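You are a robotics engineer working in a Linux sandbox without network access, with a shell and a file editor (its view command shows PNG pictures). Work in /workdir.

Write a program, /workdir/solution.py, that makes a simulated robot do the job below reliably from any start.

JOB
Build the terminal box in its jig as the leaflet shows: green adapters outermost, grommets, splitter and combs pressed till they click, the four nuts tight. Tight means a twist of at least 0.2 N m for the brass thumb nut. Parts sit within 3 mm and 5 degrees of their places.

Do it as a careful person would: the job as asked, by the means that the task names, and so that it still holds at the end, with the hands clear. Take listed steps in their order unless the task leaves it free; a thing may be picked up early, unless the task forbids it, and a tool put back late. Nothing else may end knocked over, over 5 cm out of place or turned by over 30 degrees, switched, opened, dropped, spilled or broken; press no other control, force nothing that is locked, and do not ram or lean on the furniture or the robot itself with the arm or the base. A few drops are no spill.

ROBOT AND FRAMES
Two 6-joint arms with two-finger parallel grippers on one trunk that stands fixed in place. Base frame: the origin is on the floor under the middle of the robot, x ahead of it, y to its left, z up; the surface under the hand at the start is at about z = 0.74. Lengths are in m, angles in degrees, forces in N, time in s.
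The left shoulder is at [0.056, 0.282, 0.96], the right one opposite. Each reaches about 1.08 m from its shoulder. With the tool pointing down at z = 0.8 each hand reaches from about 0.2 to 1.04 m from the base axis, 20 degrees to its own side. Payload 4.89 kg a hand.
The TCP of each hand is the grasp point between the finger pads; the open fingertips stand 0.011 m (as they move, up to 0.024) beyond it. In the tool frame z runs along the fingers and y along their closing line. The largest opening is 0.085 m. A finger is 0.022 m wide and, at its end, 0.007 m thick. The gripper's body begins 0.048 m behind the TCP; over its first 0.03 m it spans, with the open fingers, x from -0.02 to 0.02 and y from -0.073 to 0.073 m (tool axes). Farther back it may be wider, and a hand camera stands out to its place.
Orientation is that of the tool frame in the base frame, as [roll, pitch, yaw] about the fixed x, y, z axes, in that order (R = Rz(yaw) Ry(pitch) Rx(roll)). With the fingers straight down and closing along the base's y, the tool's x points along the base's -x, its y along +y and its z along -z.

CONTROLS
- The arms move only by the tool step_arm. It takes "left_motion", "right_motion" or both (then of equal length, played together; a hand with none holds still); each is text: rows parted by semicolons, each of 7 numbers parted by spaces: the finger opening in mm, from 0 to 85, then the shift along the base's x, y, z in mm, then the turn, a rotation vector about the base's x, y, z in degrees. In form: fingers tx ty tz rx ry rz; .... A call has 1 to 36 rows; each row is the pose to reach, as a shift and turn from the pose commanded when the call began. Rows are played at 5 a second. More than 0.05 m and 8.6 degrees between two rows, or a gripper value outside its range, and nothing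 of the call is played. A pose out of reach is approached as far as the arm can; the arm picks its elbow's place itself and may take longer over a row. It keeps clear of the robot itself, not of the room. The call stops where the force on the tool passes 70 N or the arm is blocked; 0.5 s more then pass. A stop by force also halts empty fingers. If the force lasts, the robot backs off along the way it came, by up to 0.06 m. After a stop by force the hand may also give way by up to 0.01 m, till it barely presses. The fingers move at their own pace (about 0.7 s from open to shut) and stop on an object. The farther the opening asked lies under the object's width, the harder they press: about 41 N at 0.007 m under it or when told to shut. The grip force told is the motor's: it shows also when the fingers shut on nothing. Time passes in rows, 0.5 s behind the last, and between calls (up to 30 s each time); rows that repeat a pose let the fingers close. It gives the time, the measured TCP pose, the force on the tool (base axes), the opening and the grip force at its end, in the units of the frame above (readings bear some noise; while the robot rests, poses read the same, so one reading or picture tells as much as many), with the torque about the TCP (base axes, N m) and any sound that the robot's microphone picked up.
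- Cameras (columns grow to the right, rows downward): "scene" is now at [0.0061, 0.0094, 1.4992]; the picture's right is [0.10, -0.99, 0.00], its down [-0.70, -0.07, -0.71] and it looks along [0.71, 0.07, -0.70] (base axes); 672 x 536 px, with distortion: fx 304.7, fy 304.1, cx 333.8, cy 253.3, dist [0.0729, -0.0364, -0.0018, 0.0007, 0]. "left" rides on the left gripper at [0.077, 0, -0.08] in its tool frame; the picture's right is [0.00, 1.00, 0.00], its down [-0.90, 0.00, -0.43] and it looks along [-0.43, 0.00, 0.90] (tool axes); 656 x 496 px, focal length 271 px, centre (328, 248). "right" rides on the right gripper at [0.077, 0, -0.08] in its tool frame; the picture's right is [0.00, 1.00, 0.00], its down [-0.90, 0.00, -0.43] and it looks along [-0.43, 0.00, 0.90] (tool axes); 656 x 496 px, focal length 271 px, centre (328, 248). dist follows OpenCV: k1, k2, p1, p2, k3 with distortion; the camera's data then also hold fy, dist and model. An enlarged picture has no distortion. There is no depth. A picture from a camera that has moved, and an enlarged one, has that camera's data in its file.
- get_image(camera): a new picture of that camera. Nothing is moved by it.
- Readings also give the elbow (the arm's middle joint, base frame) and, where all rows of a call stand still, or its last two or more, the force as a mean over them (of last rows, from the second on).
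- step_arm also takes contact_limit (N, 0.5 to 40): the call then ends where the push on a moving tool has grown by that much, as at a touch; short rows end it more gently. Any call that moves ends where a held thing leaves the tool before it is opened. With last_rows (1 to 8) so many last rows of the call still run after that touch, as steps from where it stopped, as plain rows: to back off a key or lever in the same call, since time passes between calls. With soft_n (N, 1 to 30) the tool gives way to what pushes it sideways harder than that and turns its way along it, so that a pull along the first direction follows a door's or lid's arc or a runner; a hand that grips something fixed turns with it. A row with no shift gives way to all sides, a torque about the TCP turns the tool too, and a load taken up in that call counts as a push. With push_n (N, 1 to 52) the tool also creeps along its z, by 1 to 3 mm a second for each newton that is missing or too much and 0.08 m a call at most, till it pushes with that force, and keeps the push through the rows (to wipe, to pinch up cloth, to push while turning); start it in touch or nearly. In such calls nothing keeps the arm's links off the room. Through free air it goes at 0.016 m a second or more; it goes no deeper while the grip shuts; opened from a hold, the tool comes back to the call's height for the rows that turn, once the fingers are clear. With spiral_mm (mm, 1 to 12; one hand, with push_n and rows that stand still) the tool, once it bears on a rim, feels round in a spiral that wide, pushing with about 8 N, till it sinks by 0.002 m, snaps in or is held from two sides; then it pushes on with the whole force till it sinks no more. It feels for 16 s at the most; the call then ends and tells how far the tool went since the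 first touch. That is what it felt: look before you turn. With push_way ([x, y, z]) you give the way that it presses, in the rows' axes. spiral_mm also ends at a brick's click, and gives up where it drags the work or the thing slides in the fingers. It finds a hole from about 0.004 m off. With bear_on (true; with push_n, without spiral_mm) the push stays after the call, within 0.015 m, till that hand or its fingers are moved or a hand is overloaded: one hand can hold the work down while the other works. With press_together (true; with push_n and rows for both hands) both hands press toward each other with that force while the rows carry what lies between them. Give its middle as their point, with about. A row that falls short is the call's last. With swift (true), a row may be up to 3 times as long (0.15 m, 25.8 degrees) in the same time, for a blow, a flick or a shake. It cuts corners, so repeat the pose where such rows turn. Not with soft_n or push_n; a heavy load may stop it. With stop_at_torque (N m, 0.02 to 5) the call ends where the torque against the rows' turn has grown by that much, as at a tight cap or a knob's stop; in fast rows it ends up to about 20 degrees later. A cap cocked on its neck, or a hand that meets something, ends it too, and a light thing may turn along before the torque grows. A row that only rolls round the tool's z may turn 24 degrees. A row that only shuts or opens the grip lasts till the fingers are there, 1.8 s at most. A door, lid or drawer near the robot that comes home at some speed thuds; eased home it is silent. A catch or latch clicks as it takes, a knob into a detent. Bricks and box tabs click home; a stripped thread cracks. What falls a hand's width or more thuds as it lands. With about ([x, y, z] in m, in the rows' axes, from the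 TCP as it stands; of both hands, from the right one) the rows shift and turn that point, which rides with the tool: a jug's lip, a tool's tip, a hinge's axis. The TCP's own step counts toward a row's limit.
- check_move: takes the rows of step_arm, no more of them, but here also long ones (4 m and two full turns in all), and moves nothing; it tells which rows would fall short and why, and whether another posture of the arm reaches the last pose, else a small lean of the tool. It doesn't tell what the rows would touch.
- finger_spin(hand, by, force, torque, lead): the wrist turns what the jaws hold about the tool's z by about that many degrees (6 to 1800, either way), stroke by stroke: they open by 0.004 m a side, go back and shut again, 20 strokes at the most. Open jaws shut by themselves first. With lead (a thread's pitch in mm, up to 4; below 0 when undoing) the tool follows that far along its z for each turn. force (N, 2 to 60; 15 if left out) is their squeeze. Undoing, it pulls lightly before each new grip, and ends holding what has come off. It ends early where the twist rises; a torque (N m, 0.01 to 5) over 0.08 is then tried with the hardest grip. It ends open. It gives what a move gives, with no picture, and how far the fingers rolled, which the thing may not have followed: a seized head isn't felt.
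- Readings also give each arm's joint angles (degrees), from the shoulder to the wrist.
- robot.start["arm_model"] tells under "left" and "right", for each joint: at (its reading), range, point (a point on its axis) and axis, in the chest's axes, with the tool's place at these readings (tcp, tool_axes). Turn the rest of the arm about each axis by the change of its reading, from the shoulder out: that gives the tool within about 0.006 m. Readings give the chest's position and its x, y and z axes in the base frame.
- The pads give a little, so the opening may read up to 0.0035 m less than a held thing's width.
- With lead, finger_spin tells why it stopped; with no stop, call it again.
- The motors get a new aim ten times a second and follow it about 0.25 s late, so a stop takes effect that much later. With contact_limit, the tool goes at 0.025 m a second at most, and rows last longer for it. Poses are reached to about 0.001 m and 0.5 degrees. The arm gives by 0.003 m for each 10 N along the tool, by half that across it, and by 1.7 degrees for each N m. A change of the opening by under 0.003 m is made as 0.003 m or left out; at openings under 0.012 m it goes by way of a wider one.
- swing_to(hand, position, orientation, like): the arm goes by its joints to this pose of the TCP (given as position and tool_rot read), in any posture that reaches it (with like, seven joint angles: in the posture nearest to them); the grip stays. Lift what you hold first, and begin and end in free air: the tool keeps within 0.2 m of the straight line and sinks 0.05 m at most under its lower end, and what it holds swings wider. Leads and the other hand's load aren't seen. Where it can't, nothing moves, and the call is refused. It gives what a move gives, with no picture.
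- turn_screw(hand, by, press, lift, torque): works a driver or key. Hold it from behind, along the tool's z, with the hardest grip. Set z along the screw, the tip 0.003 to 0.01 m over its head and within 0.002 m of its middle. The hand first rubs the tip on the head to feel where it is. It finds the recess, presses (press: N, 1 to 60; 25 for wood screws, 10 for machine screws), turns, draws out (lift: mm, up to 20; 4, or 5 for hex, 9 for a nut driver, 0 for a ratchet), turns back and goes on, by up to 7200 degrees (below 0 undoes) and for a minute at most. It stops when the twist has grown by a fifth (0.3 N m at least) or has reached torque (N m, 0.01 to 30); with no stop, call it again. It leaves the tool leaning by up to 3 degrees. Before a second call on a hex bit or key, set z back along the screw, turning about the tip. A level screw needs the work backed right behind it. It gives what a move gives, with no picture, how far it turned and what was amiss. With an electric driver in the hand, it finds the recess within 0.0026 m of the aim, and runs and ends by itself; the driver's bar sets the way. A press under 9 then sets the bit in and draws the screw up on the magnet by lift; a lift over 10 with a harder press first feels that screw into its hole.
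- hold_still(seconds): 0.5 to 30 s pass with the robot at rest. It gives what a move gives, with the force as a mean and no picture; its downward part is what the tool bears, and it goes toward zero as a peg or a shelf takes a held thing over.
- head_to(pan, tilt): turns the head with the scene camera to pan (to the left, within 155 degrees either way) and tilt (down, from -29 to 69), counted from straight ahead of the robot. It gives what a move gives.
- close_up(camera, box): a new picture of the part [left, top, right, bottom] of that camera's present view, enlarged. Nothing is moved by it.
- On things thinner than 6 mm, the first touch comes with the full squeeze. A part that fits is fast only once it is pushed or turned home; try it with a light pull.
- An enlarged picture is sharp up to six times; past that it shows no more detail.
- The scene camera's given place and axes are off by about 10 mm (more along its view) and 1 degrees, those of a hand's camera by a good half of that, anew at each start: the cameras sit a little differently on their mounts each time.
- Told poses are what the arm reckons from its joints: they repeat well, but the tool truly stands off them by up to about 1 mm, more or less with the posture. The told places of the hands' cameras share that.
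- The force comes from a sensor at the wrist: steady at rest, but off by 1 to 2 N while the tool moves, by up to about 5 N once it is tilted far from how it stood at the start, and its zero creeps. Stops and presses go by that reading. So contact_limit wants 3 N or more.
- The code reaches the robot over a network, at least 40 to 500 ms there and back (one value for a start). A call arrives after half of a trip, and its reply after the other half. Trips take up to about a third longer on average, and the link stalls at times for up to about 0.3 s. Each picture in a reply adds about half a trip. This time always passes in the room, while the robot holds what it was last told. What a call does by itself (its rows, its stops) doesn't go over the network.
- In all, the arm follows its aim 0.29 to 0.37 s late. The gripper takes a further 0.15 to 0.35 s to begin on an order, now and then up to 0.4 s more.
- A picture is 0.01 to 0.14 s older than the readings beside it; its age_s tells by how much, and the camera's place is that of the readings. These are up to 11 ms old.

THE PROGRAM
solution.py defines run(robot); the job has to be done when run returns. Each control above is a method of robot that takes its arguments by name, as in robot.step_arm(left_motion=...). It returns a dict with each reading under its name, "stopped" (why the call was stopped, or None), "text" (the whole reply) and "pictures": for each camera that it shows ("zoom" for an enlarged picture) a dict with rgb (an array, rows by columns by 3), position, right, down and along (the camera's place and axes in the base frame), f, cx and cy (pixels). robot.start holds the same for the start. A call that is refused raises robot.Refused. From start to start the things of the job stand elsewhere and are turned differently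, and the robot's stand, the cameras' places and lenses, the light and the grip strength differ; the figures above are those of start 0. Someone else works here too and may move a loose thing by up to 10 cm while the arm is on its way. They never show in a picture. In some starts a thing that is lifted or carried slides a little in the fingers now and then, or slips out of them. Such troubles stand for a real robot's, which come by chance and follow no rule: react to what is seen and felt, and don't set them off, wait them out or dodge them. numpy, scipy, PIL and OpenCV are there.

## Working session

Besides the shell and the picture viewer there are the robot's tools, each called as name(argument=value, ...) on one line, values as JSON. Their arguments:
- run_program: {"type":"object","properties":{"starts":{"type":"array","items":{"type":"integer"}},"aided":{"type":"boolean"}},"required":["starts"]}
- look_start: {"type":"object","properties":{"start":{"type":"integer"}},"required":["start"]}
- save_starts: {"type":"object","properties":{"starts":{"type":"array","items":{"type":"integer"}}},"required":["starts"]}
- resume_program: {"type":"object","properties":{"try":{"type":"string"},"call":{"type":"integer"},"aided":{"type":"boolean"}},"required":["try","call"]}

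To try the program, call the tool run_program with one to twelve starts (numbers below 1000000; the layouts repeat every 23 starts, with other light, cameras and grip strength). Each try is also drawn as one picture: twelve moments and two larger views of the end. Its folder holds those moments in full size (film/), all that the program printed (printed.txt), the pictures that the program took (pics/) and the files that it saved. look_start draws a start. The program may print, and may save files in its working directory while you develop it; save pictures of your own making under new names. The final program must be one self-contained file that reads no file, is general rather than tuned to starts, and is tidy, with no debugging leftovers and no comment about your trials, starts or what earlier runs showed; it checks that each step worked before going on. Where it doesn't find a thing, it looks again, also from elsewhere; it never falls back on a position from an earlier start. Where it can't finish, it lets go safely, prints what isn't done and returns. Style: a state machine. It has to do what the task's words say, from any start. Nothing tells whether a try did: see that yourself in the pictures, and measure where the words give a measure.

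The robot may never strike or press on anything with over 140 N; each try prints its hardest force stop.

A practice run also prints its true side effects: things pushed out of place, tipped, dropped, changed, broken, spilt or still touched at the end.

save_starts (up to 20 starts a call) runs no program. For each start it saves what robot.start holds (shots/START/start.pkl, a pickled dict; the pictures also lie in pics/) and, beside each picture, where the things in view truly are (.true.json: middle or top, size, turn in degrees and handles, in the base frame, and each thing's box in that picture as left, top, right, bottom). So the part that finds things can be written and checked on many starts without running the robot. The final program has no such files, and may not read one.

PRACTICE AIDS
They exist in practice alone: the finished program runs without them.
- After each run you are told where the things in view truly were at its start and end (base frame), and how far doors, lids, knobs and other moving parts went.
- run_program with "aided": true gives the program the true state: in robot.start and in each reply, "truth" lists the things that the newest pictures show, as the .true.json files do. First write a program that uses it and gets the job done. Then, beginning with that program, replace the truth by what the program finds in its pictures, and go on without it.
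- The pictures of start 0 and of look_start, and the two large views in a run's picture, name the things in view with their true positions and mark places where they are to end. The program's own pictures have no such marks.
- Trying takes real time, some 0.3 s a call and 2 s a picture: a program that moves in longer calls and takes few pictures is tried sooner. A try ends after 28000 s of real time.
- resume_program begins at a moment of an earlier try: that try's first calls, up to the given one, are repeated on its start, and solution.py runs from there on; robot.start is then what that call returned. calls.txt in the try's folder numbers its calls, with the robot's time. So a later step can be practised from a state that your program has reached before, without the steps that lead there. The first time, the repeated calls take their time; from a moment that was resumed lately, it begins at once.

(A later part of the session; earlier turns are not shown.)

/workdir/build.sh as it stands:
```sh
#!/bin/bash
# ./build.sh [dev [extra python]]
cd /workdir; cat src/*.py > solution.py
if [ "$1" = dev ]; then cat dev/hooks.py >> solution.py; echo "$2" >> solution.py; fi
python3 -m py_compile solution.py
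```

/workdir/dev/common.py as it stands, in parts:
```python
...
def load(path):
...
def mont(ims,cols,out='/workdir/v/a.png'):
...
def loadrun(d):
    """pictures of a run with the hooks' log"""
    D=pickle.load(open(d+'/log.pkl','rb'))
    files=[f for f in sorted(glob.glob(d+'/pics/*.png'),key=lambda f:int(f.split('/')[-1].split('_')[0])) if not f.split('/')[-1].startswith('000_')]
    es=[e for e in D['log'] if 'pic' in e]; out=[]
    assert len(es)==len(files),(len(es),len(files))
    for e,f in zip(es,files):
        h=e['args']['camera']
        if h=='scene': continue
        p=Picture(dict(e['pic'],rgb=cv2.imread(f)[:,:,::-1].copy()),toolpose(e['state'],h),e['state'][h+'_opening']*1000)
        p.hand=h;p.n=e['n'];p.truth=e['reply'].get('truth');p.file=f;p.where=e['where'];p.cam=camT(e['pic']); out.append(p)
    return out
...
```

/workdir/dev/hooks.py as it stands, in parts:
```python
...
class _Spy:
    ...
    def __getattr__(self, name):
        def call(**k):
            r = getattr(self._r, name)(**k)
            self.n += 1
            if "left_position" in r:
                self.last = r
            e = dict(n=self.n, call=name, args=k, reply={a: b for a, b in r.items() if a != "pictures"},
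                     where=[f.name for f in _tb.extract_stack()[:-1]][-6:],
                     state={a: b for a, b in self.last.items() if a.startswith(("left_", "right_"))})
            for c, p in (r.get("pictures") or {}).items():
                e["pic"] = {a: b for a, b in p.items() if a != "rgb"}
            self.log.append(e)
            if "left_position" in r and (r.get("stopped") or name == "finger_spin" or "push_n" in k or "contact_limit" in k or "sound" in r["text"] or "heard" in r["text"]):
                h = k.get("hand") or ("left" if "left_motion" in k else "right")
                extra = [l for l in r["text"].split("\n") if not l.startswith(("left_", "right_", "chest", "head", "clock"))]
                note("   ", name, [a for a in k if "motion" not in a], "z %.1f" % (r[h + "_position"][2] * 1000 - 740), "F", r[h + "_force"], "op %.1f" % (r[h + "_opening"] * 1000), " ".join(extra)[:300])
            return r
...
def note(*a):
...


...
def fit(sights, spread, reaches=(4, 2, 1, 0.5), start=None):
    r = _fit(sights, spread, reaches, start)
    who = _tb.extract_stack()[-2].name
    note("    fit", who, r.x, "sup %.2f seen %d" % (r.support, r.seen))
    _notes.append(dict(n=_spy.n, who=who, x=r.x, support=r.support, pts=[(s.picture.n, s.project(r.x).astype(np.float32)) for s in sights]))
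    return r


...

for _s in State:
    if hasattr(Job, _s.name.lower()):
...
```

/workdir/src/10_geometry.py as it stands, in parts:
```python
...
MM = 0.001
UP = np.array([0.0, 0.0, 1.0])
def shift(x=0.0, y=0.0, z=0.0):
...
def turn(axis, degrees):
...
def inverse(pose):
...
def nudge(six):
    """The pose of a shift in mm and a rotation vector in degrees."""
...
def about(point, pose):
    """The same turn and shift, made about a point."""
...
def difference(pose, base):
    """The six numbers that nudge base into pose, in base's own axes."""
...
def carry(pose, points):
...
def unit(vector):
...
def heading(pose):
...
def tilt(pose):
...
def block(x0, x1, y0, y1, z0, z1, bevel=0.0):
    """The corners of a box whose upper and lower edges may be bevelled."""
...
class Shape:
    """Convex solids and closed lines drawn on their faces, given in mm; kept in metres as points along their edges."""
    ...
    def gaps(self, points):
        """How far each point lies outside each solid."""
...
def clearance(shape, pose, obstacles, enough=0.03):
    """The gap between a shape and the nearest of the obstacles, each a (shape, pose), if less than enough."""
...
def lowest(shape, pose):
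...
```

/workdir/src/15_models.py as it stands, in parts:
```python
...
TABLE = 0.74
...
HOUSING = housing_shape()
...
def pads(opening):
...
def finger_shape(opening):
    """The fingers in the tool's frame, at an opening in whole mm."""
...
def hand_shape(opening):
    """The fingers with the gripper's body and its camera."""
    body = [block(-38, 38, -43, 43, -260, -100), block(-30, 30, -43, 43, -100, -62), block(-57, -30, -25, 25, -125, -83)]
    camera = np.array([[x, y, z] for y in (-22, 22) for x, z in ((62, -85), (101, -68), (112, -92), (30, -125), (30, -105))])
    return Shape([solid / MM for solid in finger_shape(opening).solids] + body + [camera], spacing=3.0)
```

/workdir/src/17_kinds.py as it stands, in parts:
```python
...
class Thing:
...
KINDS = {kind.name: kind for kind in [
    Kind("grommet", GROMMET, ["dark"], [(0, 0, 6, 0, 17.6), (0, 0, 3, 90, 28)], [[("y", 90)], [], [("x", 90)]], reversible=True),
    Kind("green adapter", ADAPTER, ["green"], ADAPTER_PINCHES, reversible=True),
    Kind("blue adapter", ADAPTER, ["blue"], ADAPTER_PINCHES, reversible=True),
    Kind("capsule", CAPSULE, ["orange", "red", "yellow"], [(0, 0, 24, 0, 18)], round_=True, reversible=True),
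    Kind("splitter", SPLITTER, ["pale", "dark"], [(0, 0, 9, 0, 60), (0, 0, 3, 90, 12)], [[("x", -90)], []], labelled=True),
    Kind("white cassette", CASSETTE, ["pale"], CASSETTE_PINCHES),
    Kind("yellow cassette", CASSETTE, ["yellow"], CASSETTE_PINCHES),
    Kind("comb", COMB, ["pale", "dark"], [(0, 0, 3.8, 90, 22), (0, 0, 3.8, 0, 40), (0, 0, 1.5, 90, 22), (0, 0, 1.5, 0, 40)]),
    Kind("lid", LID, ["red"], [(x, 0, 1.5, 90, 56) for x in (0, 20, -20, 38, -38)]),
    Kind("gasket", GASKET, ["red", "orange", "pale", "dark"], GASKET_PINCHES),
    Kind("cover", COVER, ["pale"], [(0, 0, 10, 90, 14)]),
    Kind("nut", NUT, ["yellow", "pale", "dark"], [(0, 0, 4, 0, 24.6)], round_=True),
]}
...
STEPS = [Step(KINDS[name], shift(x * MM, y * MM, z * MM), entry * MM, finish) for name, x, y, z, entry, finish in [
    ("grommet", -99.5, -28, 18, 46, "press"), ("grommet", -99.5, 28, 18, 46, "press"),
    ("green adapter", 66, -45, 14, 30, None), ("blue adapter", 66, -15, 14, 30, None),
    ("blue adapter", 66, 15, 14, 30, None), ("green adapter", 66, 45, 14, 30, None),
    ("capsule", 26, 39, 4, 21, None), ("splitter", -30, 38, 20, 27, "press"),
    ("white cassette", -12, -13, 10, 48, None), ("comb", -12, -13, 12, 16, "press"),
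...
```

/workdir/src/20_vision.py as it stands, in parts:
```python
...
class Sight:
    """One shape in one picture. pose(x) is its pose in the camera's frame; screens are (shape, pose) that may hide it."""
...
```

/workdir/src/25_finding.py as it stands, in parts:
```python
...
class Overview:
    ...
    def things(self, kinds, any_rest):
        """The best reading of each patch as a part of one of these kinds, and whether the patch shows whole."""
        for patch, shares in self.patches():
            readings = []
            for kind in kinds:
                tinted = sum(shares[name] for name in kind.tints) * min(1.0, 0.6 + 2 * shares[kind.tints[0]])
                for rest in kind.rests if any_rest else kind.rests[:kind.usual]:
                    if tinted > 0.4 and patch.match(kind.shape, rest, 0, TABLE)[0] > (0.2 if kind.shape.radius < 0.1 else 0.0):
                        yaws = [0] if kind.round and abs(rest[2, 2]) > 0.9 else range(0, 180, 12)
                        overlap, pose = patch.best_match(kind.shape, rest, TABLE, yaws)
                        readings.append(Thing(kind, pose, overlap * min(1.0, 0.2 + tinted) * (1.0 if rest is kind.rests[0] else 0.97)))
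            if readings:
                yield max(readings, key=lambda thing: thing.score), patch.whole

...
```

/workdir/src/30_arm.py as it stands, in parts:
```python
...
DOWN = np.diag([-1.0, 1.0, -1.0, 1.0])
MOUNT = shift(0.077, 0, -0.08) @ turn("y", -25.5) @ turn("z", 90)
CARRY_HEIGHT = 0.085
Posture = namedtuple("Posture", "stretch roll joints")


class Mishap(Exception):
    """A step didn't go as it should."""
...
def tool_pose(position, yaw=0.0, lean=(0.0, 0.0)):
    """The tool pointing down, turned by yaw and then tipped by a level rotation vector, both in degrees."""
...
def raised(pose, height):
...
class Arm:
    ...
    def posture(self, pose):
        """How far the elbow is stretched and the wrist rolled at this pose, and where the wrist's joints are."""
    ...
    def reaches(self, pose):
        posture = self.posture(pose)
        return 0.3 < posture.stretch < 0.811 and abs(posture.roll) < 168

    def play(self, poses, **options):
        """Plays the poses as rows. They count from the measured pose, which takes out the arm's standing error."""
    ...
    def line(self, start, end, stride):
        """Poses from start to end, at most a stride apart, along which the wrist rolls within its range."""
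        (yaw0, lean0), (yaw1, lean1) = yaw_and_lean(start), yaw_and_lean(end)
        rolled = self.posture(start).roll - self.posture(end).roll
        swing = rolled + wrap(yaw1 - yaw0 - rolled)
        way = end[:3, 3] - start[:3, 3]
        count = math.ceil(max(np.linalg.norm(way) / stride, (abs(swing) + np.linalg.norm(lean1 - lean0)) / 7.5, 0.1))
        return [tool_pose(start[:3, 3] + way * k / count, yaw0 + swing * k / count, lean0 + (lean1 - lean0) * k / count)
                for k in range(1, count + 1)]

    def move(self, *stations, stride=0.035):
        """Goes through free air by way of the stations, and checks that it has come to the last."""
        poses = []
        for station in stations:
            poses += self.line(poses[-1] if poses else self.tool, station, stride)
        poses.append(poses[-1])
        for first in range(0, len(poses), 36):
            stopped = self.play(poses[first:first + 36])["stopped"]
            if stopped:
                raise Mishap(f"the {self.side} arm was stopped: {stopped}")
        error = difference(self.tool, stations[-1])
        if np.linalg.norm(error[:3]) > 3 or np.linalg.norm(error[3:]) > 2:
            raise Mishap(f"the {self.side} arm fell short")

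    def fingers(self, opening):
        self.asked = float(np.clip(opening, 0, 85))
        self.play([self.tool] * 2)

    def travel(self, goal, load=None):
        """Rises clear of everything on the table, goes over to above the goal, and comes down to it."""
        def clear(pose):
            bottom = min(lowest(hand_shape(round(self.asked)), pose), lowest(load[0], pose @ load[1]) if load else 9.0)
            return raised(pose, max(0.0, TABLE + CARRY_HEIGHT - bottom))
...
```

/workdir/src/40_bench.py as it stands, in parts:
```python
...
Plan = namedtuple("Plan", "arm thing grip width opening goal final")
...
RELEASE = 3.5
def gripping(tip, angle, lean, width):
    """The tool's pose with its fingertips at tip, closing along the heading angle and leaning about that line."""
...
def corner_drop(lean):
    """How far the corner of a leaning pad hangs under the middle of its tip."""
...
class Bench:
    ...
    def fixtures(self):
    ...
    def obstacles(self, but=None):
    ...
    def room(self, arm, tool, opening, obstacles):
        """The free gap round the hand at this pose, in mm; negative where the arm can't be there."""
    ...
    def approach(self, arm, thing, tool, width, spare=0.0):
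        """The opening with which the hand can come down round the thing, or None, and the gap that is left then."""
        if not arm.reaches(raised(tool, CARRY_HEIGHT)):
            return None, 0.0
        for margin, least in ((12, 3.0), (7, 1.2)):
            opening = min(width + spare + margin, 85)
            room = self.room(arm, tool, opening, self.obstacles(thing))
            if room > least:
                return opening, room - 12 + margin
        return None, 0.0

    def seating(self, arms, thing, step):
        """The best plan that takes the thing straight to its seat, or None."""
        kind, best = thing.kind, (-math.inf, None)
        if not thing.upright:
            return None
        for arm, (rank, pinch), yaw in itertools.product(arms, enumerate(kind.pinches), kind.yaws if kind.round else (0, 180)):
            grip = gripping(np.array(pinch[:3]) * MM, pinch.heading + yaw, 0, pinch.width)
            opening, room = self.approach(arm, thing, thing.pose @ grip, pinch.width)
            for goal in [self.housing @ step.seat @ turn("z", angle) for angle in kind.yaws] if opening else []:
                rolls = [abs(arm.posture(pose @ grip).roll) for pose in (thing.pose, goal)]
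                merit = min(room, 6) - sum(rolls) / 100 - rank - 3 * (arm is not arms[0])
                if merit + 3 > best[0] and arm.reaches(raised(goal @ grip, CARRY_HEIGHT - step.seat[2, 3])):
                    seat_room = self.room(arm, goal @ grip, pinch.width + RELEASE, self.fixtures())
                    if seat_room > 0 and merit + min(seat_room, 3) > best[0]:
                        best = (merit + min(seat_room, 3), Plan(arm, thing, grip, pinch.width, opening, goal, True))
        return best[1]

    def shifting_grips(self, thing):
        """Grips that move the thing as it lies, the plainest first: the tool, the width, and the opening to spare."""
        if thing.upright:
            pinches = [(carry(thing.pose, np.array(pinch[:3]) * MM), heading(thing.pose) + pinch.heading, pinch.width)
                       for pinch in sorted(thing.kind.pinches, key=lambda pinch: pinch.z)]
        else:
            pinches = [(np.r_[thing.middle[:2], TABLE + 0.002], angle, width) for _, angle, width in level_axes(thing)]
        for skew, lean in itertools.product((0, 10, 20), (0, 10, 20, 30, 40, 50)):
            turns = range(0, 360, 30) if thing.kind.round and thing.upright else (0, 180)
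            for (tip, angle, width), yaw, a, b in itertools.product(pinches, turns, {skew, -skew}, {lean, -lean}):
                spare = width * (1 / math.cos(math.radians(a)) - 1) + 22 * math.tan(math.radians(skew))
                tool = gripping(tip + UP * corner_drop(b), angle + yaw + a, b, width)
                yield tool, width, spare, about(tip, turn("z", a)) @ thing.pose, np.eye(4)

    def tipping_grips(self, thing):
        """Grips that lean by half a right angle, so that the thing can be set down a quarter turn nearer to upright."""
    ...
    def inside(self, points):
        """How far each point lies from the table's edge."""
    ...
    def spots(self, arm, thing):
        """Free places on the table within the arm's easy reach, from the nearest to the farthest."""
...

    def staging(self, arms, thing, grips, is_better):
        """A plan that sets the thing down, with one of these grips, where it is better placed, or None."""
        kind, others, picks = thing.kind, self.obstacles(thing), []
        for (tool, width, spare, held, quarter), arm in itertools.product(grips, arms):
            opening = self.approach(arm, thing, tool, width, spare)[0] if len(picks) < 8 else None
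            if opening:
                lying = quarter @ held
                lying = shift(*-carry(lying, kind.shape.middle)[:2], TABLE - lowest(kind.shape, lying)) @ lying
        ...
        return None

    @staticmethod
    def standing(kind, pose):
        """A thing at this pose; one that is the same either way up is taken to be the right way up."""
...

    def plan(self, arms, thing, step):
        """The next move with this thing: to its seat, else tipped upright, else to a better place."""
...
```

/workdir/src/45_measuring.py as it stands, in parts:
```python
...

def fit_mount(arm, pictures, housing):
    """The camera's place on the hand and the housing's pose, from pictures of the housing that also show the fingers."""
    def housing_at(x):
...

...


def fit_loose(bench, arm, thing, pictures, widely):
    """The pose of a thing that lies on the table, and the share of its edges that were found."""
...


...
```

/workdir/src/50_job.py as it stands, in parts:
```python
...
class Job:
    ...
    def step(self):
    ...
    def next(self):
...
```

```bash
cd /workdir && cat > /tmp/a.py <<'E'
exec(open('/workdir/dev/common.py').read())
B,housing,top=pickle.load(open('dev/bench0.pkl','rb'))
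b=Bench(); b.housing=housing; b.top=top; b.loose=[Thing(KINDS[n],p,sc) for n,p,sc in B]; arms=[Arm(None,h) for h in('left','right')]
print(housing[:3,3],heading(housing))
t=[t for t in b.loose if t.kind.name=='grommet'][0]; print(t.pose)
for tool,w,sp,held,q in b.tipping_grips(t):
    print(w,b.approach(arms[0],t,tool,w),tilt(tool@DOWN),tilt(q@tool@DOWN),lowest(hand_shape(40),tool))
u=Thing(t.kind,shift(.7,.3,.74)); print(b.seating(arms,u,STEPS[0]))
E
python3 /tmp/a.py
```

```text
[0.802 0.096 0.74 ] -89.50615602511084
[[-0.    -0.087 -0.996  0.88 ]
 [ 0.    -0.996  0.087  0.56 ]
 [-1.     0.     0.     0.749]
 [ 0.     0.     0.     1.   ]]
28.0 (np.float64(40.0), 8.0) 45.0 45.00000000000002 0.7423258860237169
28.0 (None, 0.0) 45.0 45.00000000000002 0.7408156831735899
28.0 (None, 0.0) 45.0 45.00000000000002 0.7408156831735899
28.0 (None, 0.0) 45.0 45.00000000000002 0.7423258860237169
Plan(arm=<__main__.Arm object at 0x7f791a7941a0>, thing=<__main__.Thing object at 0x7f791a7914f0>, grip=array([[-0.  , -1.  ,  0.  ,  0.  ],
       [-1.  ,  0.  ,  0.  ,  0.  ],
       [ 0.  ,  0.  , -1.  ,  0.03],
       [ 0.  ,  0.  ,  0.  ,  1.  ]]), width=17.6, opening=29.6, goal=array([[ 0.009,  1.   ,  0.   ,  0.773],
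       [-1.   ,  0.009,  0.   ,  0.195],
       [ 0.   ,  0.   ,  1.   ,  0.758],
       [ 0.   ,  0.   ,  0.   ,  1.   ]]), final=True)
```

```bash
cd /workdir && sed -i 's/((62, -85), (101, -68), (112, -92), (30, -125), (30, -105))/((63, -92), (90, -81), (103, -110), (80, -125), (30, -125), (30, -105))/' src/15_models.py && OMP_NUM_THREADS=1 timeout 500 python3 -u dev/t_plan.py
```

```text
(no output)
```

```bash
cd /workdir && cat > /tmp/b.py <<'E'
import faulthandler,sys; faulthandler.dump_traceback_later(25,exit=True)
sys.argv=['x','0']; exec(open('dev/t_plan.py').read())
E
OMP_NUM_THREADS=1 timeout 60 python3 -u /tmp/b.py 2>&1 | tail -22
```

```text
gro:l44/0,L 0.0
gro:l44/23,L 0.0
Timeout (0:00:25)!
Thread 0x00007fbcb76f8780 (most recent call first):
  File "/workdir/src/40_bench.py", line ??? in approach
  <invalid frame>
```

```bash
cd /workdir && cat > /tmp/a.py <<'E'
exec(open('/workdir/dev/common.py').read())
import time
B,housing,top=pickle.load(open('dev/bench0.pkl','rb'))
b=Bench(); b.housing=housing; b.top=top; b.loose=[Thing(KINDS[n],p,sc) for n,p,sc in B]; arms=[Arm(None,h) for h in('left','right')]
st=STEPS[2]; p=st.kind.pinches[0]
g=gripping(np.array(p[:3])*MM,p.heading,0,p.width); T=housing@st.seat@g
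print(b.room(arms[0],T,31,b.fixtures()),arms[0].posture(T)[:2])
for o in b.fixtures(): print(clearance(hand_shape(31),T,[o]))
print(len(hand_shape(31).points),len(HOUSING.points),len(HOUSING.planes),len(hand_shape(31).planes))
t0=time.time(); b.room(arms[0],T,31,b.fixtures()); print(time.time()-t0)
P=carry(inverse(housing)@T,hand_shape(31).points); G=HOUSING.gaps(P); print(P[G.min(1).argmin()],G.min(0).argmin(),G.min())
P=carry(inverse(T)@housing,HOUSING.points); G=hand_shape(31).gaps(P); print(HOUSING.points[G.min(1).argmin()],G.min(0).argmin(),G.min())
E
timeout 60 python3 /tmp/a.py
```

```text
-3.469446951953614e-15 (0.6918676456630574, 159.89722437883785)
-3.469446951953614e-18
0.013788542690535333
1300 6977 690 81
0.0017476081848144531
[ 0.095 -0.052  0.044] 2 0.0
[ 0.095 -0.039  0.045] 4 -3.469446951953614e-18
```

```bash
cd /workdir && python3 - <<'E'
s=open('src/40_bench.py').read()
s=s.replace("if seat_room > 0 and","if seat_room > -0.2 and")
a=s.index("    def staging("); b=s.index("    @staticmethod")
s=s[:a]+'''    def stagings(self, arms, thing, grips):
        """Plans that set the thing down on a free place with one of these grips."""
        kind, others, picks = thing.kind, self.obstacles(thing), []
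        for (tool, width, spare, held, quarter), arm in itertools.product(grips, arms):
            opening = self.approach(arm, thing, tool, width, spare)[0] if len(picks) < 8 else None
            if opening:
                lying = quarter @ held
                lying = shift(*-carry(lying, kind.shape.middle)[:2], TABLE - lowest(kind.shape, lying)) @ lying
                picks.append((arm, inverse(held) @ tool, width, opening, held, lying))
        for spot, yaw in itertools.product(self.spots(arms[0], thing) if picks else [], (0, 30, -30, 60, -60, 90, -90, 180)):
            for arm, grip, width, opening, held, lying in picks:
                goal = shift(*spot) @ turn("z", yaw) @ lying
                if (arm.reaches(goal @ grip) and arm.reaches(raised(goal @ grip, CARRY_HEIGHT))
                        and clearance(kind.shape, goal, others) > 0.02 and self.inside(carry(goal, kind.shape.corners[::4])).min() > 0.025
                        and self.room(arm, goal @ grip, opening, others) > 4):
                    yield Plan(arm, Thing(kind, held), grip, width, opening, goal, False)
                    break

    def staging(self, arms, thing, grips, is_better):
        """The first plan of these that leaves the thing better placed, or None."""
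        plans = itertools.islice(self.stagings(arms, thing, grips), 200)
        return next((plan for plan in plans if is_better(self.standing(thing.kind, plan.goal))), None)

'''+s[b:]
open('src/40_bench.py','w').write(s)
E
OMP_NUM_THREADS=1 timeout 200 python3 -u dev/t_plan.py
```

```text
0 20 21.9s gro:l44/0,L gro:l44/23,L gre:R spl:l44/0,L lid:l10/27,L gas:R nut:NONE3 ['comb', 'nut']
1 [(np.float64(0.52), array([796., 101.]), -89.8), (np.float64(0.53), array([803., 106.]), -90.4)]
1 20 0.2s gro:l45/0,L gro:l45/0,L blu:R blu:R gre:r10/32,L spl:l45/0,L lid:l20/30,L ['comb']
2 [(np.float64(0.62), array([792., 152.]), -90.2), (np.float64(0.64), array([787., 144.]), -89.6)]
2 20 0.1s gro:l45/0,L gro:l45/0,L blu:R gre:r0/23,L cap:r0/5,L spl:r45/0,L lid:l20/27,L gas:R ['comb']
3 [(np.float64(0.64), array([800., 144.]), -89.8), (np.float64(0.43), array([808., 163.]), -90.7)]
3 24 0.2s gro:l44/2,L gro:NONE0 blu:R gre:r29/21,L spl:l0/0,r45/0,L lid:l40/23,L gas:R ['comb', 'splitter', 'comb', 'comb', 'comb', 'nut']
4 [(np.float64(0.44), array([795.,  98.]), -89.9), (np.float64(0.4), array([797., 102.]), -89.3)]
4 18 0.2s gro:NONE0 gro:NONE0 gre:R gre:R spl:r20/19,l45/0,L lid:l40/15,L gas:NONE0 ['nut', 'nut']
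5 [(np.float64(0.64), array([789., 100.]), -89.9), (np.float64(0.44), array([786., 100.]), -89.3)]
5 18 0.1s gro:l44/0,L gro:l0/0,l45/0,L blu:R gre:NONE0 spl:l44/0,L lid:l10/10,L gas:R []
6 [(np.float64(0.63), array([784.,  98.]), -90.1), (np.float64(0.45), array([797.,  99.]), -89.8)]
6 20 0.1s gro:l45/2,L gro:NONE0 blu:R blu:l30/21,L spl:r45/0,L lid:l20/28,L gas:R nut:r0/9,L ['comb', 'nut']
7 [(np.float64(0.57), array([797., 195.]), -89.5), (np.float64(0.57), array([800., 197.]), -90.0)]
7 19 0.1s gro:l44/0,L gro:l45/2,L blu:r0/11,L gre:l20/12,L spl:r44/0,L gas:R cov:l10/4,L []
8 [(np.float64(0.6), array([853., 204.]), -89.1), (np.float64(0.55), array([845., 197.]), -90.8)]
8 20 21.6s gro:l45/2,L gro:l44/10,L blu:r0/23,L gre:l19/18,l9/19,L spl:l44/0,L lid:l30/18,L gas:r20/24,L nut:NONE3 ['nut', 'green adapter']
9 [(np.float64(0.62), array([799., 199.]), -89.4), (np.float64(0.5), array([796., 196.]), -90.2)]
9 20 0.1s gro:l44/0,L gro:NONE0 blu:l10/10,L gre:r0/12,L spl:l45/0,L lid:l29/20,L gas:R ['comb', 'nut']
10 [(np.float64(0.49), array([807., 142.]), -89.2), (np.float64(0.54), array([796., 157.]), -89.9)]
10 19 0.1s gro:l10/10,l45/0,L gro:NONE0 gre:r0/9,L spl:l45/0,L lid:l20/20,L gas:R ['nut']
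11 [(np.float64(0.53), array([847., 245.]), -90.0), (np.float64(0.52), array([847., 249.]), -90.4)]
11 19 0.1s gro:l45/2,L gro:l44/14,L gre:r0/17,r0/12,L spl:l44/0,L lid:l29/24,L gas:l10/12,L cov:l10/2,L []
```

```bash
cd /workdir && python3 - <<'E'
import re
s=open('src/30_arm.py').read()
s=s.replace("        return 0.3 < posture.stretch < 0.811 and abs(posture.roll) < 168\n",'''        return 0.3 < posture.stretch < FULL_STRETCH - 0.002 and abs(posture.roll) < 168

    def eased(self, pose):
        """The pose, leaning outward by as much as the arm needs to reach it."""
        x, y = unit((pose[:3, 3] - self.shoulder)[:2])
        for _ in range(60):
            if self.posture(pose).stretch > FULL_STRETCH:
                pose = about(pose[:3, 3], nudge([0, 0, 0, 0.2 * y, -0.2 * x, 0])) @ pose
        return pose
''')
s=s.replace("CARRY_HEIGHT = 0.085\n","CARRY_HEIGHT = 0.085\nFULL_STRETCH = 0.814\n")
s=s.replace("        poses.append(poses[-1])\n","        poses = [self.eased(pose) for pose in poses + poses[-1:]]\n").replace("difference(self.tool, stations[-1])","difference(self.tool, poses[-1])")
s=s.replace("/ 7.5, 0.1","/ 7.0, 0.1")
open('src/30_arm.py','w').write(s)
s=open('src/40_bench.py').read()
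s=s.replace('''        if not arm.reaches(raised(tool, CARRY_HEIGHT)):
            return None, 0.0
''','')
s=s.replace(" and arm.reaches(raised(goal @ grip, CARRY_HEIGHT))","").replace(" and arm.reaches(raised(goal @ grip, CARRY_HEIGHT - step.seat[2, 3]))","")
a=s.index("    def seating("); b=s.index("    def shifting_grips")
s=s[:a]+'''    def seating(self, arms, thing, step):
        """The best plan that takes the thing straight to its seat, or None. The tool leans only to reach a far seat."""
        kind, best = thing.kind, (-math.inf, None)
        goals = [self.housing @ step.seat @ turn("z", angle) for angle in kind.yaws]
        far = not any(arm.reaches(tool_pose(goals[0][:3, 3] + 0.03 * UP)) for arm in arms)
        choices = itertools.product(arms, enumerate(kind.pinches), kind.yaws if kind.round else (0, 180), (0, 1.5, 3, 5) if far else (0,))
        for arm, (rank, pinch), yaw, lean in choices if thing.upright else ():
            grip = gripping(np.array(pinch[:3]) * MM + UP * corner_drop(lean), pinch.heading + yaw, lean, pinch.width)
            opening, room = self.approach(arm, thing, thing.pose @ grip, pinch.width)
            for goal in goals if opening else ():
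                rolls = [abs(arm.posture(pose @ grip).roll) for pose in (thing.pose, goal)]
                merit = min(room, 6) - sum(rolls) / 100 - rank - 3 * lean - 3 * (arm is not arms[0])
                if merit + 3 > best[0]:
                    seat_room = self.room(arm, goal @ grip, pinch.width + RELEASE, self.fixtures())
                    if seat_room > -0.2 and merit + min(seat_room, 3) > best[0]:
                        best = (merit + min(seat_room, 3), Plan(arm, thing, grip, pinch.width, opening, goal, True))
        return best[1]

'''+s[b:]
open('src/40_bench.py','w').write(s)
s=open('src/25_finding.py').read()
s=s.replace("sum(shares[name] for name in kind.tints) * min(1.0, 0.6 + 2 * shares[kind.tints[0]])","sum(min(shares[name], most) for name, most in kind.tints.items())")
s=s.replace("overlap * min(1.0, 0.2 + tinted)","overlap * tinted")
open('src/25_finding.py','w').write(s)
s=open('src/17_kinds.py').read()
for a,b in [('GROMMET, ["dark"]','GROMMET, dict(dark=1, pale=0.4)'),('["green"]','dict(green=1, dark=0.4, pale=0.2)'),('["blue"]','dict(blue=1, dark=0.4)'),
 ('["orange", "red", "yellow"]','dict(orange=1, red=0.6, yellow=0.7, pale=0.3)'),('SPLITTER, ["pale", "dark"]','SPLITTER, dict(pale=1, dark=0.6)'),
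 ('CASSETTE, ["pale"]','CASSETTE, dict(pale=1, dark=0.1)'),('["yellow"]','dict(yellow=1, pale=0.2)'),('COMB, ["pale", "dark"]','COMB, dict(pale=1, dark=0.45)'),
 ('["red"]','dict(red=1, pale=0.2)'),('["red", "orange", "pale", "dark"]','dict(red=1, orange=1, pale=0.6, dark=0.2)'),('COVER, ["pale"]','COVER, dict(pale=1, dark=0.1)'),('["yellow", "pale", "dark"]','dict(yellow=1, pale=0.85, dark=0.15)')]:
    assert a in s,a; s=s.replace(a,b)
open('src/17_kinds.py','w').write(s)
E
rm dev/bench*.pkl; sed -i 's/^        print(s,\[(round(r.*$//' dev/t_plan.py; OMP_NUM_THREADS=1 timeout 200 python3 -u dev/t_plan.py;  ./build.sh dev "STEPS[:]=STEPS[:8]"
```

```text
0 20 0.2s gro:l44/0,L gro:l44/23,L gre:R spl:l44/0,L lid:l10/27,L gas:R ['comb']
1 20 0.2s gro:l45/0,L gro:l45/0,L blu:R blu:R gre:r10/32,L spl:l45/0,L lid:l20/30,L ['comb']
2 20 0.2s gro:l45/0,L gro:l45/0,L blu:R gre:r0/23,L spl:r45/0,L lid:l20/25,L gas:R ['comb']
3 24 0.2s gro:l44/2,L gro:l45/10,L gre:r29/21,L spl:l0/0,r45/0,L lid:l40/23,L gas:R ['comb', 'splitter', 'comb', 'comb', 'comb']
4 18 0.2s gro:l45/0,L gro:r45/0,L gre:R gre:R spl:r20/19,r45/0,L lid:l29/15,L gas:NONE0 []
5 18 0.1s gro:l44/0,L gro:l0/0,l45/0,L blu:R gre:NONE0 spl:l44/0,L gas:R []
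6 20 0.1s gro:l45/2,L gro:l44/0,L blu:R blu:r20/21,L spl:r45/0,L lid:l9/28,L gas:R nut:r0/9,L ['comb']
7 19 0.1s gro:l44/0,L gro:l45/2,L blu:r0/11,L gre:l20/12,L spl:r44/0,L gas:R cov:l10/4,L []
8 20 0.4s gro:l45/2,L gro:l44/10,L gre:l10/18,L blu:r0/23,L gre:l9/20,L spl:l44/0,L lid:l30/18,L gas:r20/24,L nut:l20/14,L ['green adapter']
9 20 0.1s gro:l44/0,L gro:l45/7,L blu:l10/10,L gre:r0/12,L spl:l45/0,L lid:l19/17,L gas:R ['comb']
10 19 0.1s gro:l44/0,L gro:l0/10,l45/0,L gre:r0/9,L spl:l45/0,L lid:l20/20,L gas:R []
11 19 0.2s gro:l45/2,L gro:l44/14,L gre:r0/17,r0/12,L spl:l44/0,L lid:l29/24,L gas:r0/12,L []
```

run_program(starts=[0])

```text
start 0: the program ran to its end; ended at 139 s after 52 calls; force stops 0; side effects: none; picture: runs/008_start0/film.png
truly, at the start (base frame, m): green duplex adapter middle [0.622, -0.053, 0.753], turned -102.0 degrees; blue duplex adapter middle [0.741, -0.071, 0.753], turned -1.0 degrees; blue duplex adapter middle [0.634, 0.019, 0.753], turned 71.0 degrees; green duplex adapter middle [0.766, -0.193, 0.753], turned 116.0 degrees; drying capsule middle [0.72, -0.117, 0.759], turned 113.0 degrees; white splice cassette middle [0.696, 0.504, 0.746], turned -89.0 degrees; yellow splice cassette middle [0.758, 0.355, 0.746], turned -88.0 degrees; cassette lid middle [0.958, 0.044, 0.744], turned -56.0 degrees; rim gasket middle [0.967, -0.24, 0.744], turned -130.0 degrees; housing cover middle [0.91, 0.355, 0.753], turned -93.0 degrees; cable grommet middle [0.959, 0.19, 0.749], turned -77.0 degrees; cable grommet middle [0.865, 0.552, 0.749], turned -167.0 degrees; mini splitter middle [0.631, 0.101, 0.746], turned -160.0 degrees; splice comb middle [0.792, 0.58, 0.744], turned 161.0 degrees; splice comb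 middle [0.721, 0.603, 0.744], turned -157.0 degrees; brass thumb nut middle [0.666, 0.167, 0.747], turned -22.0 degrees
truly, at the end (base frame, m): green duplex adapter middle [0.622, -0.053, 0.753], turned -102.0 degrees; blue duplex adapter middle [0.741, -0.071, 0.753], turned -1.0 degrees; blue duplex adapter middle [0.634, 0.019, 0.753], turned 71.0 degrees; green duplex adapter middle [0.766, -0.193, 0.753], turned 116.0 degrees; drying capsule middle [0.72, -0.117, 0.759], turned 113.0 degrees; white splice cassette middle [0.696, 0.504, 0.746], turned -89.0 degrees; yellow splice cassette middle [0.758, 0.355, 0.746], turned -88.0 degrees; cassette lid middle [0.958, 0.044, 0.744], turned -56.0 degrees; rim gasket middle [0.967, -0.24, 0.744], turned -130.0 degrees; housing cover middle [0.91, 0.355, 0.753], turned -93.0 degrees; cable grommet middle [0.768, 0.2, 0.77], turned 90.0 degrees; cable grommet middle [0.865, 0.552, 0.749], turned -167.0 degrees; mini splitter middle [0.631, 0.101, 0.746], turned -160.0 degrees; splice comb middle [0.792, 0.58, 0.744], turned 161.0 degrees; splice comb middle [0.721, 0.603, 0.744], turned -157.0 degrees; brass thumb nut middle [0.666, 0.167, 0.747], turned -22.0 degrees
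PRESS: the left arm fell short
Not done: grommet
Not done: grommet
Not done: green adapter
Not done: blue adapter
Not done: blue adapter
Not done: green adapter
Not done: capsule
Not done: splitter
```

```bash
cd /workdir && cat runs/008_start0/trace.txt; cat > dev/show.py <<'E'
# show.py RUN n1 n2 ... : pictures (by call number) with the last fit's points drawn
exec(open('/workdir/dev/common.py').read())
d=glob.glob('/workdir/runs/'+sys.argv[1]+'*')[0]; D=pickle.load(open(d+'/log.pkl','rb'))
files=[f for f in sorted(glob.glob(d+'/pics/*.png'),key=lambda f:int(f.split('/')[-1].split('_')[0])) if not f.split('/')[-1].startswith('000_')]
F=dict(zip([e['n'] for e in D['log'] if 'pic' in e],files)); ims=[]
args=sys.argv[2:]; sc=1.0; cols=2; raw=False
for a in args:
    if a.startswith('s'): sc=float(a[1:]); continue
    if a.startswith('c'): cols=int(a[1:]); continue
    if a=='raw': raw=True; continue
    n=min(F,key=lambda k:abs(k-int(a))); im=cv2.resize(cv2.imread(F[n]),None,fx=sc,fy=sc,interpolation=cv2.INTER_AREA)
    fits=[x for x in D['notes'] if 'pts' in x and any(k==n for k,_ in x['pts'])]
    if fits and not raw:
        last=[x for x in fits if x['n']==fits[-1]['n']]; b=max(last,key=lambda x:x['support']) if last[0]['who']!='fit_mount' else last[-1]
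        for k,pts in b['pts']:
            if k==n:
                for u,v in (pts+0.5)*sc-0.5: cv2.circle(im,(int(u*16),int(v*16)),12,(255,0,255),-1,cv2.LINE_AA,4)
    cv2.putText(im,str(n),(4,16),0,0.55,(0,0,255),2); ims.append(im)
mont(ims,cols)
E
```

```text
[0] SURVEY grommet left t=0
[2]     fit spot_housing [-0.3   2.77  0.62 -0.54 -0.25  0.36] sup 0.46 seen 6178
[2]     fit spot_housing [-0.33  3.77  2.33 -0.33 -0.59  0.47] sup 0.66 seen 6208
[2]     fit spot_housing [-7.86  4.29 -5.02 -2.86 -8.32 -0.95] sup 0.24 seen 5536
[2]     fit spot_housing [-7.76  0.54 -7.67  1.17 -8.74 -0.7 ] sup 0.24 seen 5593
[2]     fit spot_housing [ 10.38 -10.44  -8.57  -0.72  -0.03   0.24] sup 0.23 seen 4214
[2]     fit spot_housing [-0.37  1.5   1.85 -0.1  -0.19  0.81] sup 0.27 seen 4391
[2]     fit spot_housing [-12.47   1.19  15.47  -1.08   1.55   0.91] sup 0.37 seen 5157
[2]     fit spot_housing [-7.02  1.47  8.22 -1.18 -0.17  1.72] sup 0.31 seen 5273
[5]     fit spot_housing [-0.84 -2.72  3.81 -0.5   1.98 -0.39] sup 0.37 seen 5932
[5]     fit spot_housing [-0.82 -2.32  4.41  0.67  1.36 -0.26] sup 0.54 seen 5904
[5]     fit spot_housing [  9.98  27.39 -36.11  -2.81   2.94   0.33] sup 0.21 seen 5977
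[5]     fit spot_housing [  9.71  37.51 -34.68   2.59   2.     2.84] sup 0.20 seen 6211
[5]     fit spot_housing [-6.99 -2.36  5.24  5.21 -0.13 -0.72] sup 0.21 seen 5268
[5]     fit spot_housing [-2.71  1.26  0.6   2.05 -1.67 -1.84] sup 0.21 seen 5312
[5]     fit spot_housing [-2.92 -4.34  5.32 -0.15  1.22 -1.28] sup 0.25 seen 4523
[5]     fit spot_housing [-0.39  0.74  1.03 -0.74 -0.82 -0.5 ] sup 0.25 seen 4417
[5] CALIBRATE grommet right t=12
[11]     fit fit_mount [ 0.    2.2   0.46  0.95  1.26 -3.22 -1.93 -4.99 -0.03  3.43] sup 0.25 seen 15837
[11]     fit fit_mount [-2.81 -0.36  5.3   0.31  2.14 -3.82 -3.33 -6.36  0.26  3.88] sup 0.30 seen 15727
[11]     fit fit_mount [-6.53 -3.83  8.69 -0.63  2.62 -4.39 -2.02 -5.19 -0.1   4.31] sup 0.36 seen 15756
[11]     fit fit_mount [-3.54 -2.68  7.84 -0.45  1.77 -3.74 -1.92 -5.36  1.52  3.32] sup 0.41 seen 16634
[18]     fit fit_mount [ 2.19  0.64  3.33  0.44 -0.05 -0.39 -1.57 -1.13 -0.02 -2.86] sup 0.56 seen 15954
[18]     fit fit_mount [ 1.82  1.    3.55  0.54  0.04 -0.34 -1.6  -1.12 -0.04 -2.89] sup 0.59 seen 15951
[18]     fit fit_mount [ 1.76  1.36  3.71  0.63  0.05 -0.33 -1.6  -1.16 -0.07 -2.89] sup 0.60 seen 15962
[18]     fit fit_mount [ 2.13  1.03  5.91  0.77 -0.21  0.6  -1.63 -1.18 -1.7  -3.87] sup 0.61 seen 16939
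[18]     things cap51 spl35 spl49 spl37 gro90 blu95 blu94 gre94 cap93 gre94 spl75 gro83 spl51 [795.51  99.26 739.82] -90.09
[18]     plan left stage [954.92 203.53] -> [879.92 253.53] tilt 44 roll -100->85 w 28.0 op 40.0 cpu 0.1
[18] AIM grommet left t=59
[21]     fit fit_loose [ 0.07 -0.04  0.7   0.    0.   -2.86] sup 0.81 seen 347
[21]     fit fit_loose [-2.77  1.28 -0.1   0.    0.   -4.66] sup 0.49 seen 350
[21]     plan left stage [958.7  189.09] -> [908.7  264.09] tilt 45 roll -100->87 w 28.0 op 40.0 cpu 0.4
[21] PICK grommet left t=66
[23]     fit fit_loose [-0.05  0.07 -0.3   0.    0.   -0.11] sup 0.78 seen 619
[26] STAGE grommet left t=78
[28]     fit fit_held [-0.81  0.45  0.45 -0.17  1.5  -0.17] sup 0.57 seen 135
[29]     step_arm ['contact_limit'] z 32.0 F [-0.4, 0.1, 3.9] op 28.1 left joints allow a turn about the tool's z of: [80.0, -260.0] stopped in row 4 (left hand): the force on the tool changed by as much as was asked; the commanded pose now lies on the row's line, as far along as the tool got
[31]     plan left final [908.7  264.09] -> [767.66 198.8 ] tilt 0 roll -14->-6 w 17.6 op 29.6 cpu 0.0
[31] AIM grommet left t=92
[34]     fit fit_loose [2.31 0.18 0.36 0.   0.   0.12] sup 0.40 seen 352
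[34]     fit fit_loose [ 0.26 -0.94 -0.08  0.    0.   -3.8 ] sup 0.16 seen 334
[34]     plan left final [911.01 264.27] -> [767.66 198.8 ] tilt 0 roll -14->-6 w 17.6 op 29.6 cpu 0.3
[34] PICK grommet left t=98
[36]     fit fit_loose [-0.13  0.04  1.98  0.    0.    0.5 ] sup 0.33 seen 668
[39] INSERT grommet left t=109
[41]     fit fit_held [ 1.32  0.12 -6.01  0.26  0.82 -0.17] sup 0.47 seen 292
[42]     fit fit_housing [-0.09 -0.12  0.24  0.    0.   -0.02] sup 0.57 seen 3541
[44]     step_arm ['contact_limit'] z 44.5 F [-0.3, 0.0, 5.8] op 17.9 left joints allow a turn about the tool's z of: [180.0, -160.0]
[46]     short 2.23
[46] PRESS grommet left t=123
[49]     step_arm ['push_n'] z 65.4 F [-12.7, 3.2, 49.8] op 0.0 left joints allow a turn about the tool's z of: [180.0, -160.0] heard: snap
[50] MISHAP the left arm fell short
[50] RECOVER grommet left t=132
[50] LEAVE grommet left t=132
```

```bash
cd /workdir && python3 dev/show.py 008 s0.66 c3 21 23 28 34 36 41 42 11 18
```

```text
(no output)
```

View /workdir/v/a.png

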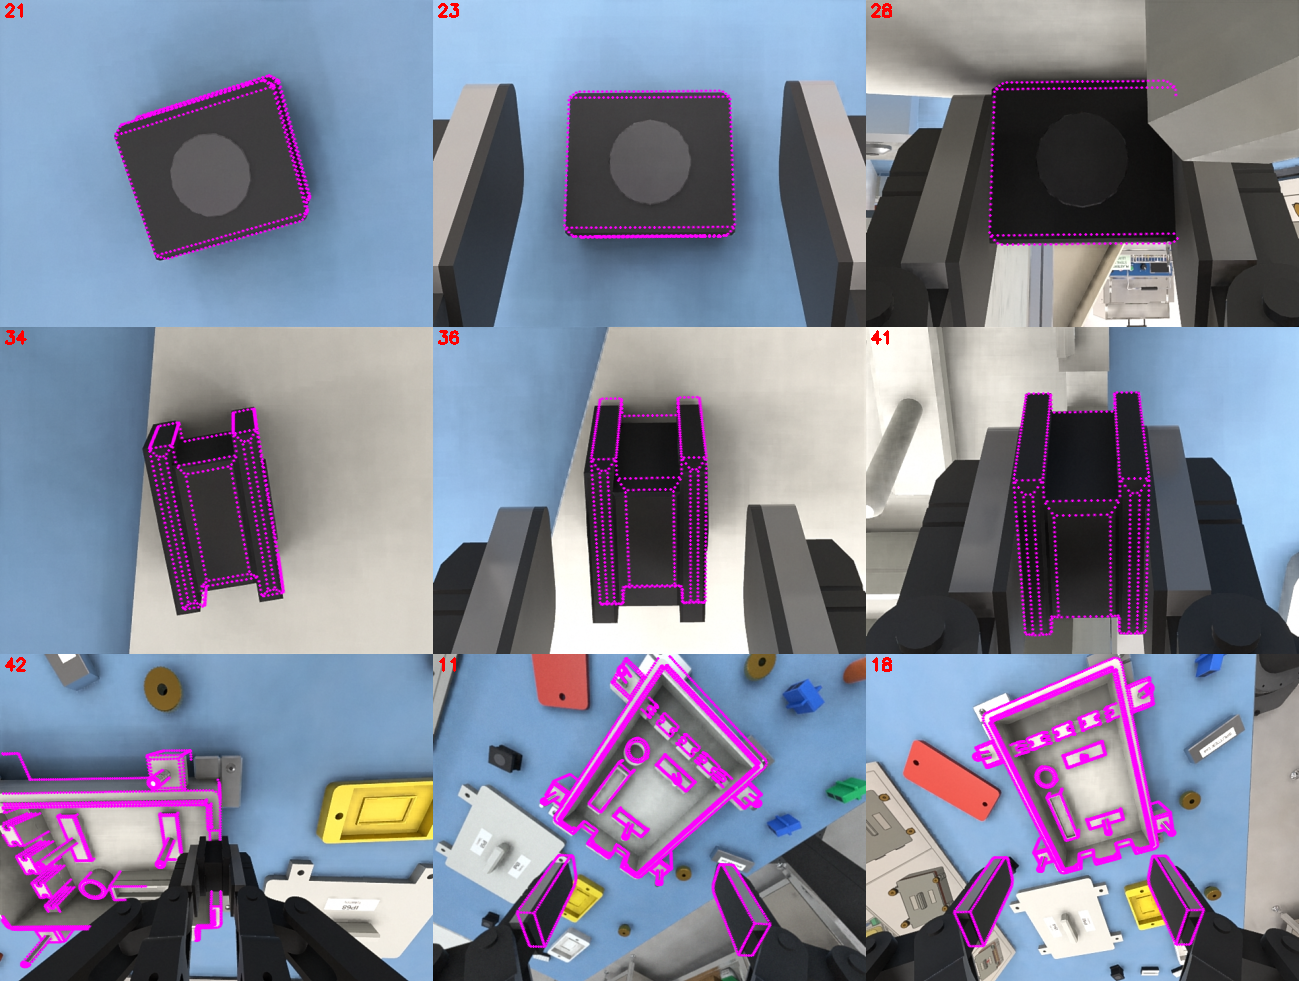

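```bash
cd /workdir && python3 - <<'E'
s=open('src/45_measuring.py').read()
a=s.index("def fit_mount"); b=s.index("def fit_loose")
s=s[:a]+'''def fit_mount(pictures, guess):
    """The camera's place on the hand and the housing's pose, from pictures of the housing that also show the fingers."""
    def housing_at(x):
        return shift(*guess[:2, 3], TABLE) @ turn("z", heading(guess)) @ nudge([*x[6:9], 0, 0, x[9]])

    hand = [(finger_shape(round(pictures[0].opening)), inverse(MOUNT))]
    fingers = Shape(pads(pictures[0].opening), spacing=1.0)
    sights = [Sight(picture, fingers, lambda x: inverse(MOUNT @ nudge(x[:6]))) for picture in pictures]
    spread = [4, 4, 6, 0.7, 0.7, 0.7, 10, 10, 0.7, 2]
    starts = [np.r_[a, b, c, np.zeros(7)] for a, b, c in itertools.product((-4, 0, 4), (-4, 0, 4), (-5, 5))]
    x = max((fit(sights[:1], spread, (3, 1.5, 0.7), start) for start in starts), key=lambda one: one.support).x
    sights += [Sight(picture, HOUSING, lambda x, tool=picture.tool: inverse(tool @ MOUNT @ nudge(x[:6])) @ housing_at(x), hand)
               for picture in pictures]
    starts = [x + np.r_[np.zeros(6), a, b, 0, 0] for a, b in ((0, 0), (6, 0), (-6, 0), (0, 6), (0, -6))]
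    x = max((fit(sights, spread, (6, 3, 1.5), start) for start in starts), key=lambda one: one.support).x
    found = fit(sights, spread, (1.5, 1, 0.5, 0.5), x)
    return MOUNT @ nudge(found.x[:6]), housing_at(found.x), found.support


'''+s[b:]
open('src/45_measuring.py','w').write(s)
s=open('src/50_job.py').read()
s=s.replace("fit_mount(arm, pictures,","fit_mount(pictures,")
open('src/50_job.py','w').write(s)
s=open('src/30_arm.py').read()
a=s.index("        for first in range(0, len(poses), 36):"); b=s.index("    def fingers")
s=s[:a]+'''        for first in range(0, len(poses), 36):
            self.play_freely(poses[first:first + 36])
        for allowed in (1.0, 3.0):
            error = difference(self.tool, poses[-1])
            if np.linalg.norm(error[:3]) < allowed and np.linalg.norm(error[3:]) < allowed / 2:
                return
            self.play_freely(self.line(self.tool, poses[-1], stride) + poses[-1:])
        if np.linalg.norm(difference(self.tool, poses[-1])[:3]) > 3:
            raise Mishap(f"the {self.side} arm fell short")

    def play_freely(self, poses):
        stopped = self.play(poses)["stopped"]
        if stopped:
            raise Mishap(f"the {self.side} arm was stopped: {stopped}")

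'''+s[b:]
open('src/30_arm.py','w').write(s)
s=open('src/15_models.py').read()
s=s.replace("body = [block(-38, 38, -43, 43, -260, -100), block(-30, 30, -43, 43, -100, -62), block(-57, -30, -25, 25, -125, -83)]","body = [block(-42, 42, -46, 46, -260, -96), block(-32, 32, -46, 46, -96, -58), block(-61, -30, -29, 29, -129, -80)]")
s=s.replace("for y in (-22, 22) for x, z in ((63, -92), (90, -81), (103, -110), (80, -125), (30, -125), (30, -105))","for y in (-28, 28) for x, z in ((60, -88), (92, -77), (108, -110), (84, -129), (30, -129), (30, -100))")
open('src/15_models.py','w').write(s)
s=open('dev/hooks.py').read()
s=s.replace('''    note("    fit", who, r.x, "sup %.2f seen %d" % (r.support, r.seen))''','''    if who not in ("spot_housing", "<genexpr>"):
        note("    ", who, r.x, "sup %.2f/%d" % (r.support, r.seen))''')
s=s.replace('not l.startswith(("left_", "right_", "chest", "head", "clock"))','not l.startswith(("left", "right", "chest", "head ", "clock"))')
s=s.replace('''" ".join(extra)[:300]''','''" ".join(extra).split("; the commanded")[0].replace("the force on the tool changed by as much as was asked", "touch")[:400]''')
s=s.replace("for _s in State:","if 'ALLKINDS':\n    _all = list(STEPS)\n    Job.kinds = property(lambda self: list(dict.fromkeys(s.kind for s in _all if s.kind.name not in {t.kind.name for t in STEPS} - {t.kind.name for t in self.steps})))\n\nfor _s in State:")
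open('dev/hooks.py','w').write(s)
E
cat > /tmp/a.py <<'E'
exec(open('/workdir/dev/common.py').read())
import time
P=loadrun('runs/008_start0'); G=shift(.802,.096,.74)@turn('z',-89.5)
for ps in(P[2:5],P[5:8]):
    t=time.time(); m,h,s=fit_mount(ps,G); print(difference(m,MOUNT),h[:3,3]*1000,heading(h),s,time.time()-t)
    f=Shape(pads(ps[0].opening),spacing=1.0); r=fit([Sight(p,f,lambda x:inverse(m@nudge(x))) for p in ps],[2,2,2,0,0,0],(1,.5)); print('  fingers',r.x,r.support)
    for p in ps:
        r=fit([Sight(p,HOUSING,lambda x:inverse(p.tool@m)@about(h[:3,3],nudge(x))@h,[(finger_shape(85),inverse(m))])],[2,2,2,0,0,1],(1,.5)); print('  ',r.x,r.support)
E
python3 /tmp/a.py
```

```text
[ 3.397 -3.639  9.216 -0.392  0.148 -0.428] [794.96  100.099 740.128] -89.94082019874313 0.5771833429101741 4.908470392227173
  fingers [-0.005  0.065  0.061  0.     0.     0.   ] 0.745230167920947
   [ 0.087  0.063 -0.22   0.     0.     0.001] 0.5581556980011414
   [-0.152  0.002  0.288  0.     0.     0.022] 0.5583001893233259
   [-0.003 -0.015  0.054  0.     0.    -0.01 ] 0.5710373306387725
[ 2.137  1.03   5.918  0.767 -0.218  0.601] [795.507  99.262 739.805] -90.0927579382505 0.6087797396037229 4.858913421630859
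  fingers [-0.004  0.039  0.041  0.     0.     0.   ] 0.7861953660462639
   [-0.102 -0.019 -0.075  0.     0.    -0.036] 0.5879603228242404
   [ 0.056 -0.052  0.161  0.     0.    -0.012] 0.599652981388878
   [0.047 0.062 0.027 0.    0.    0.035] 0.5898242470526657
```

```bash
cd /workdir && ./build.sh dev
```

```text
(no output)
```

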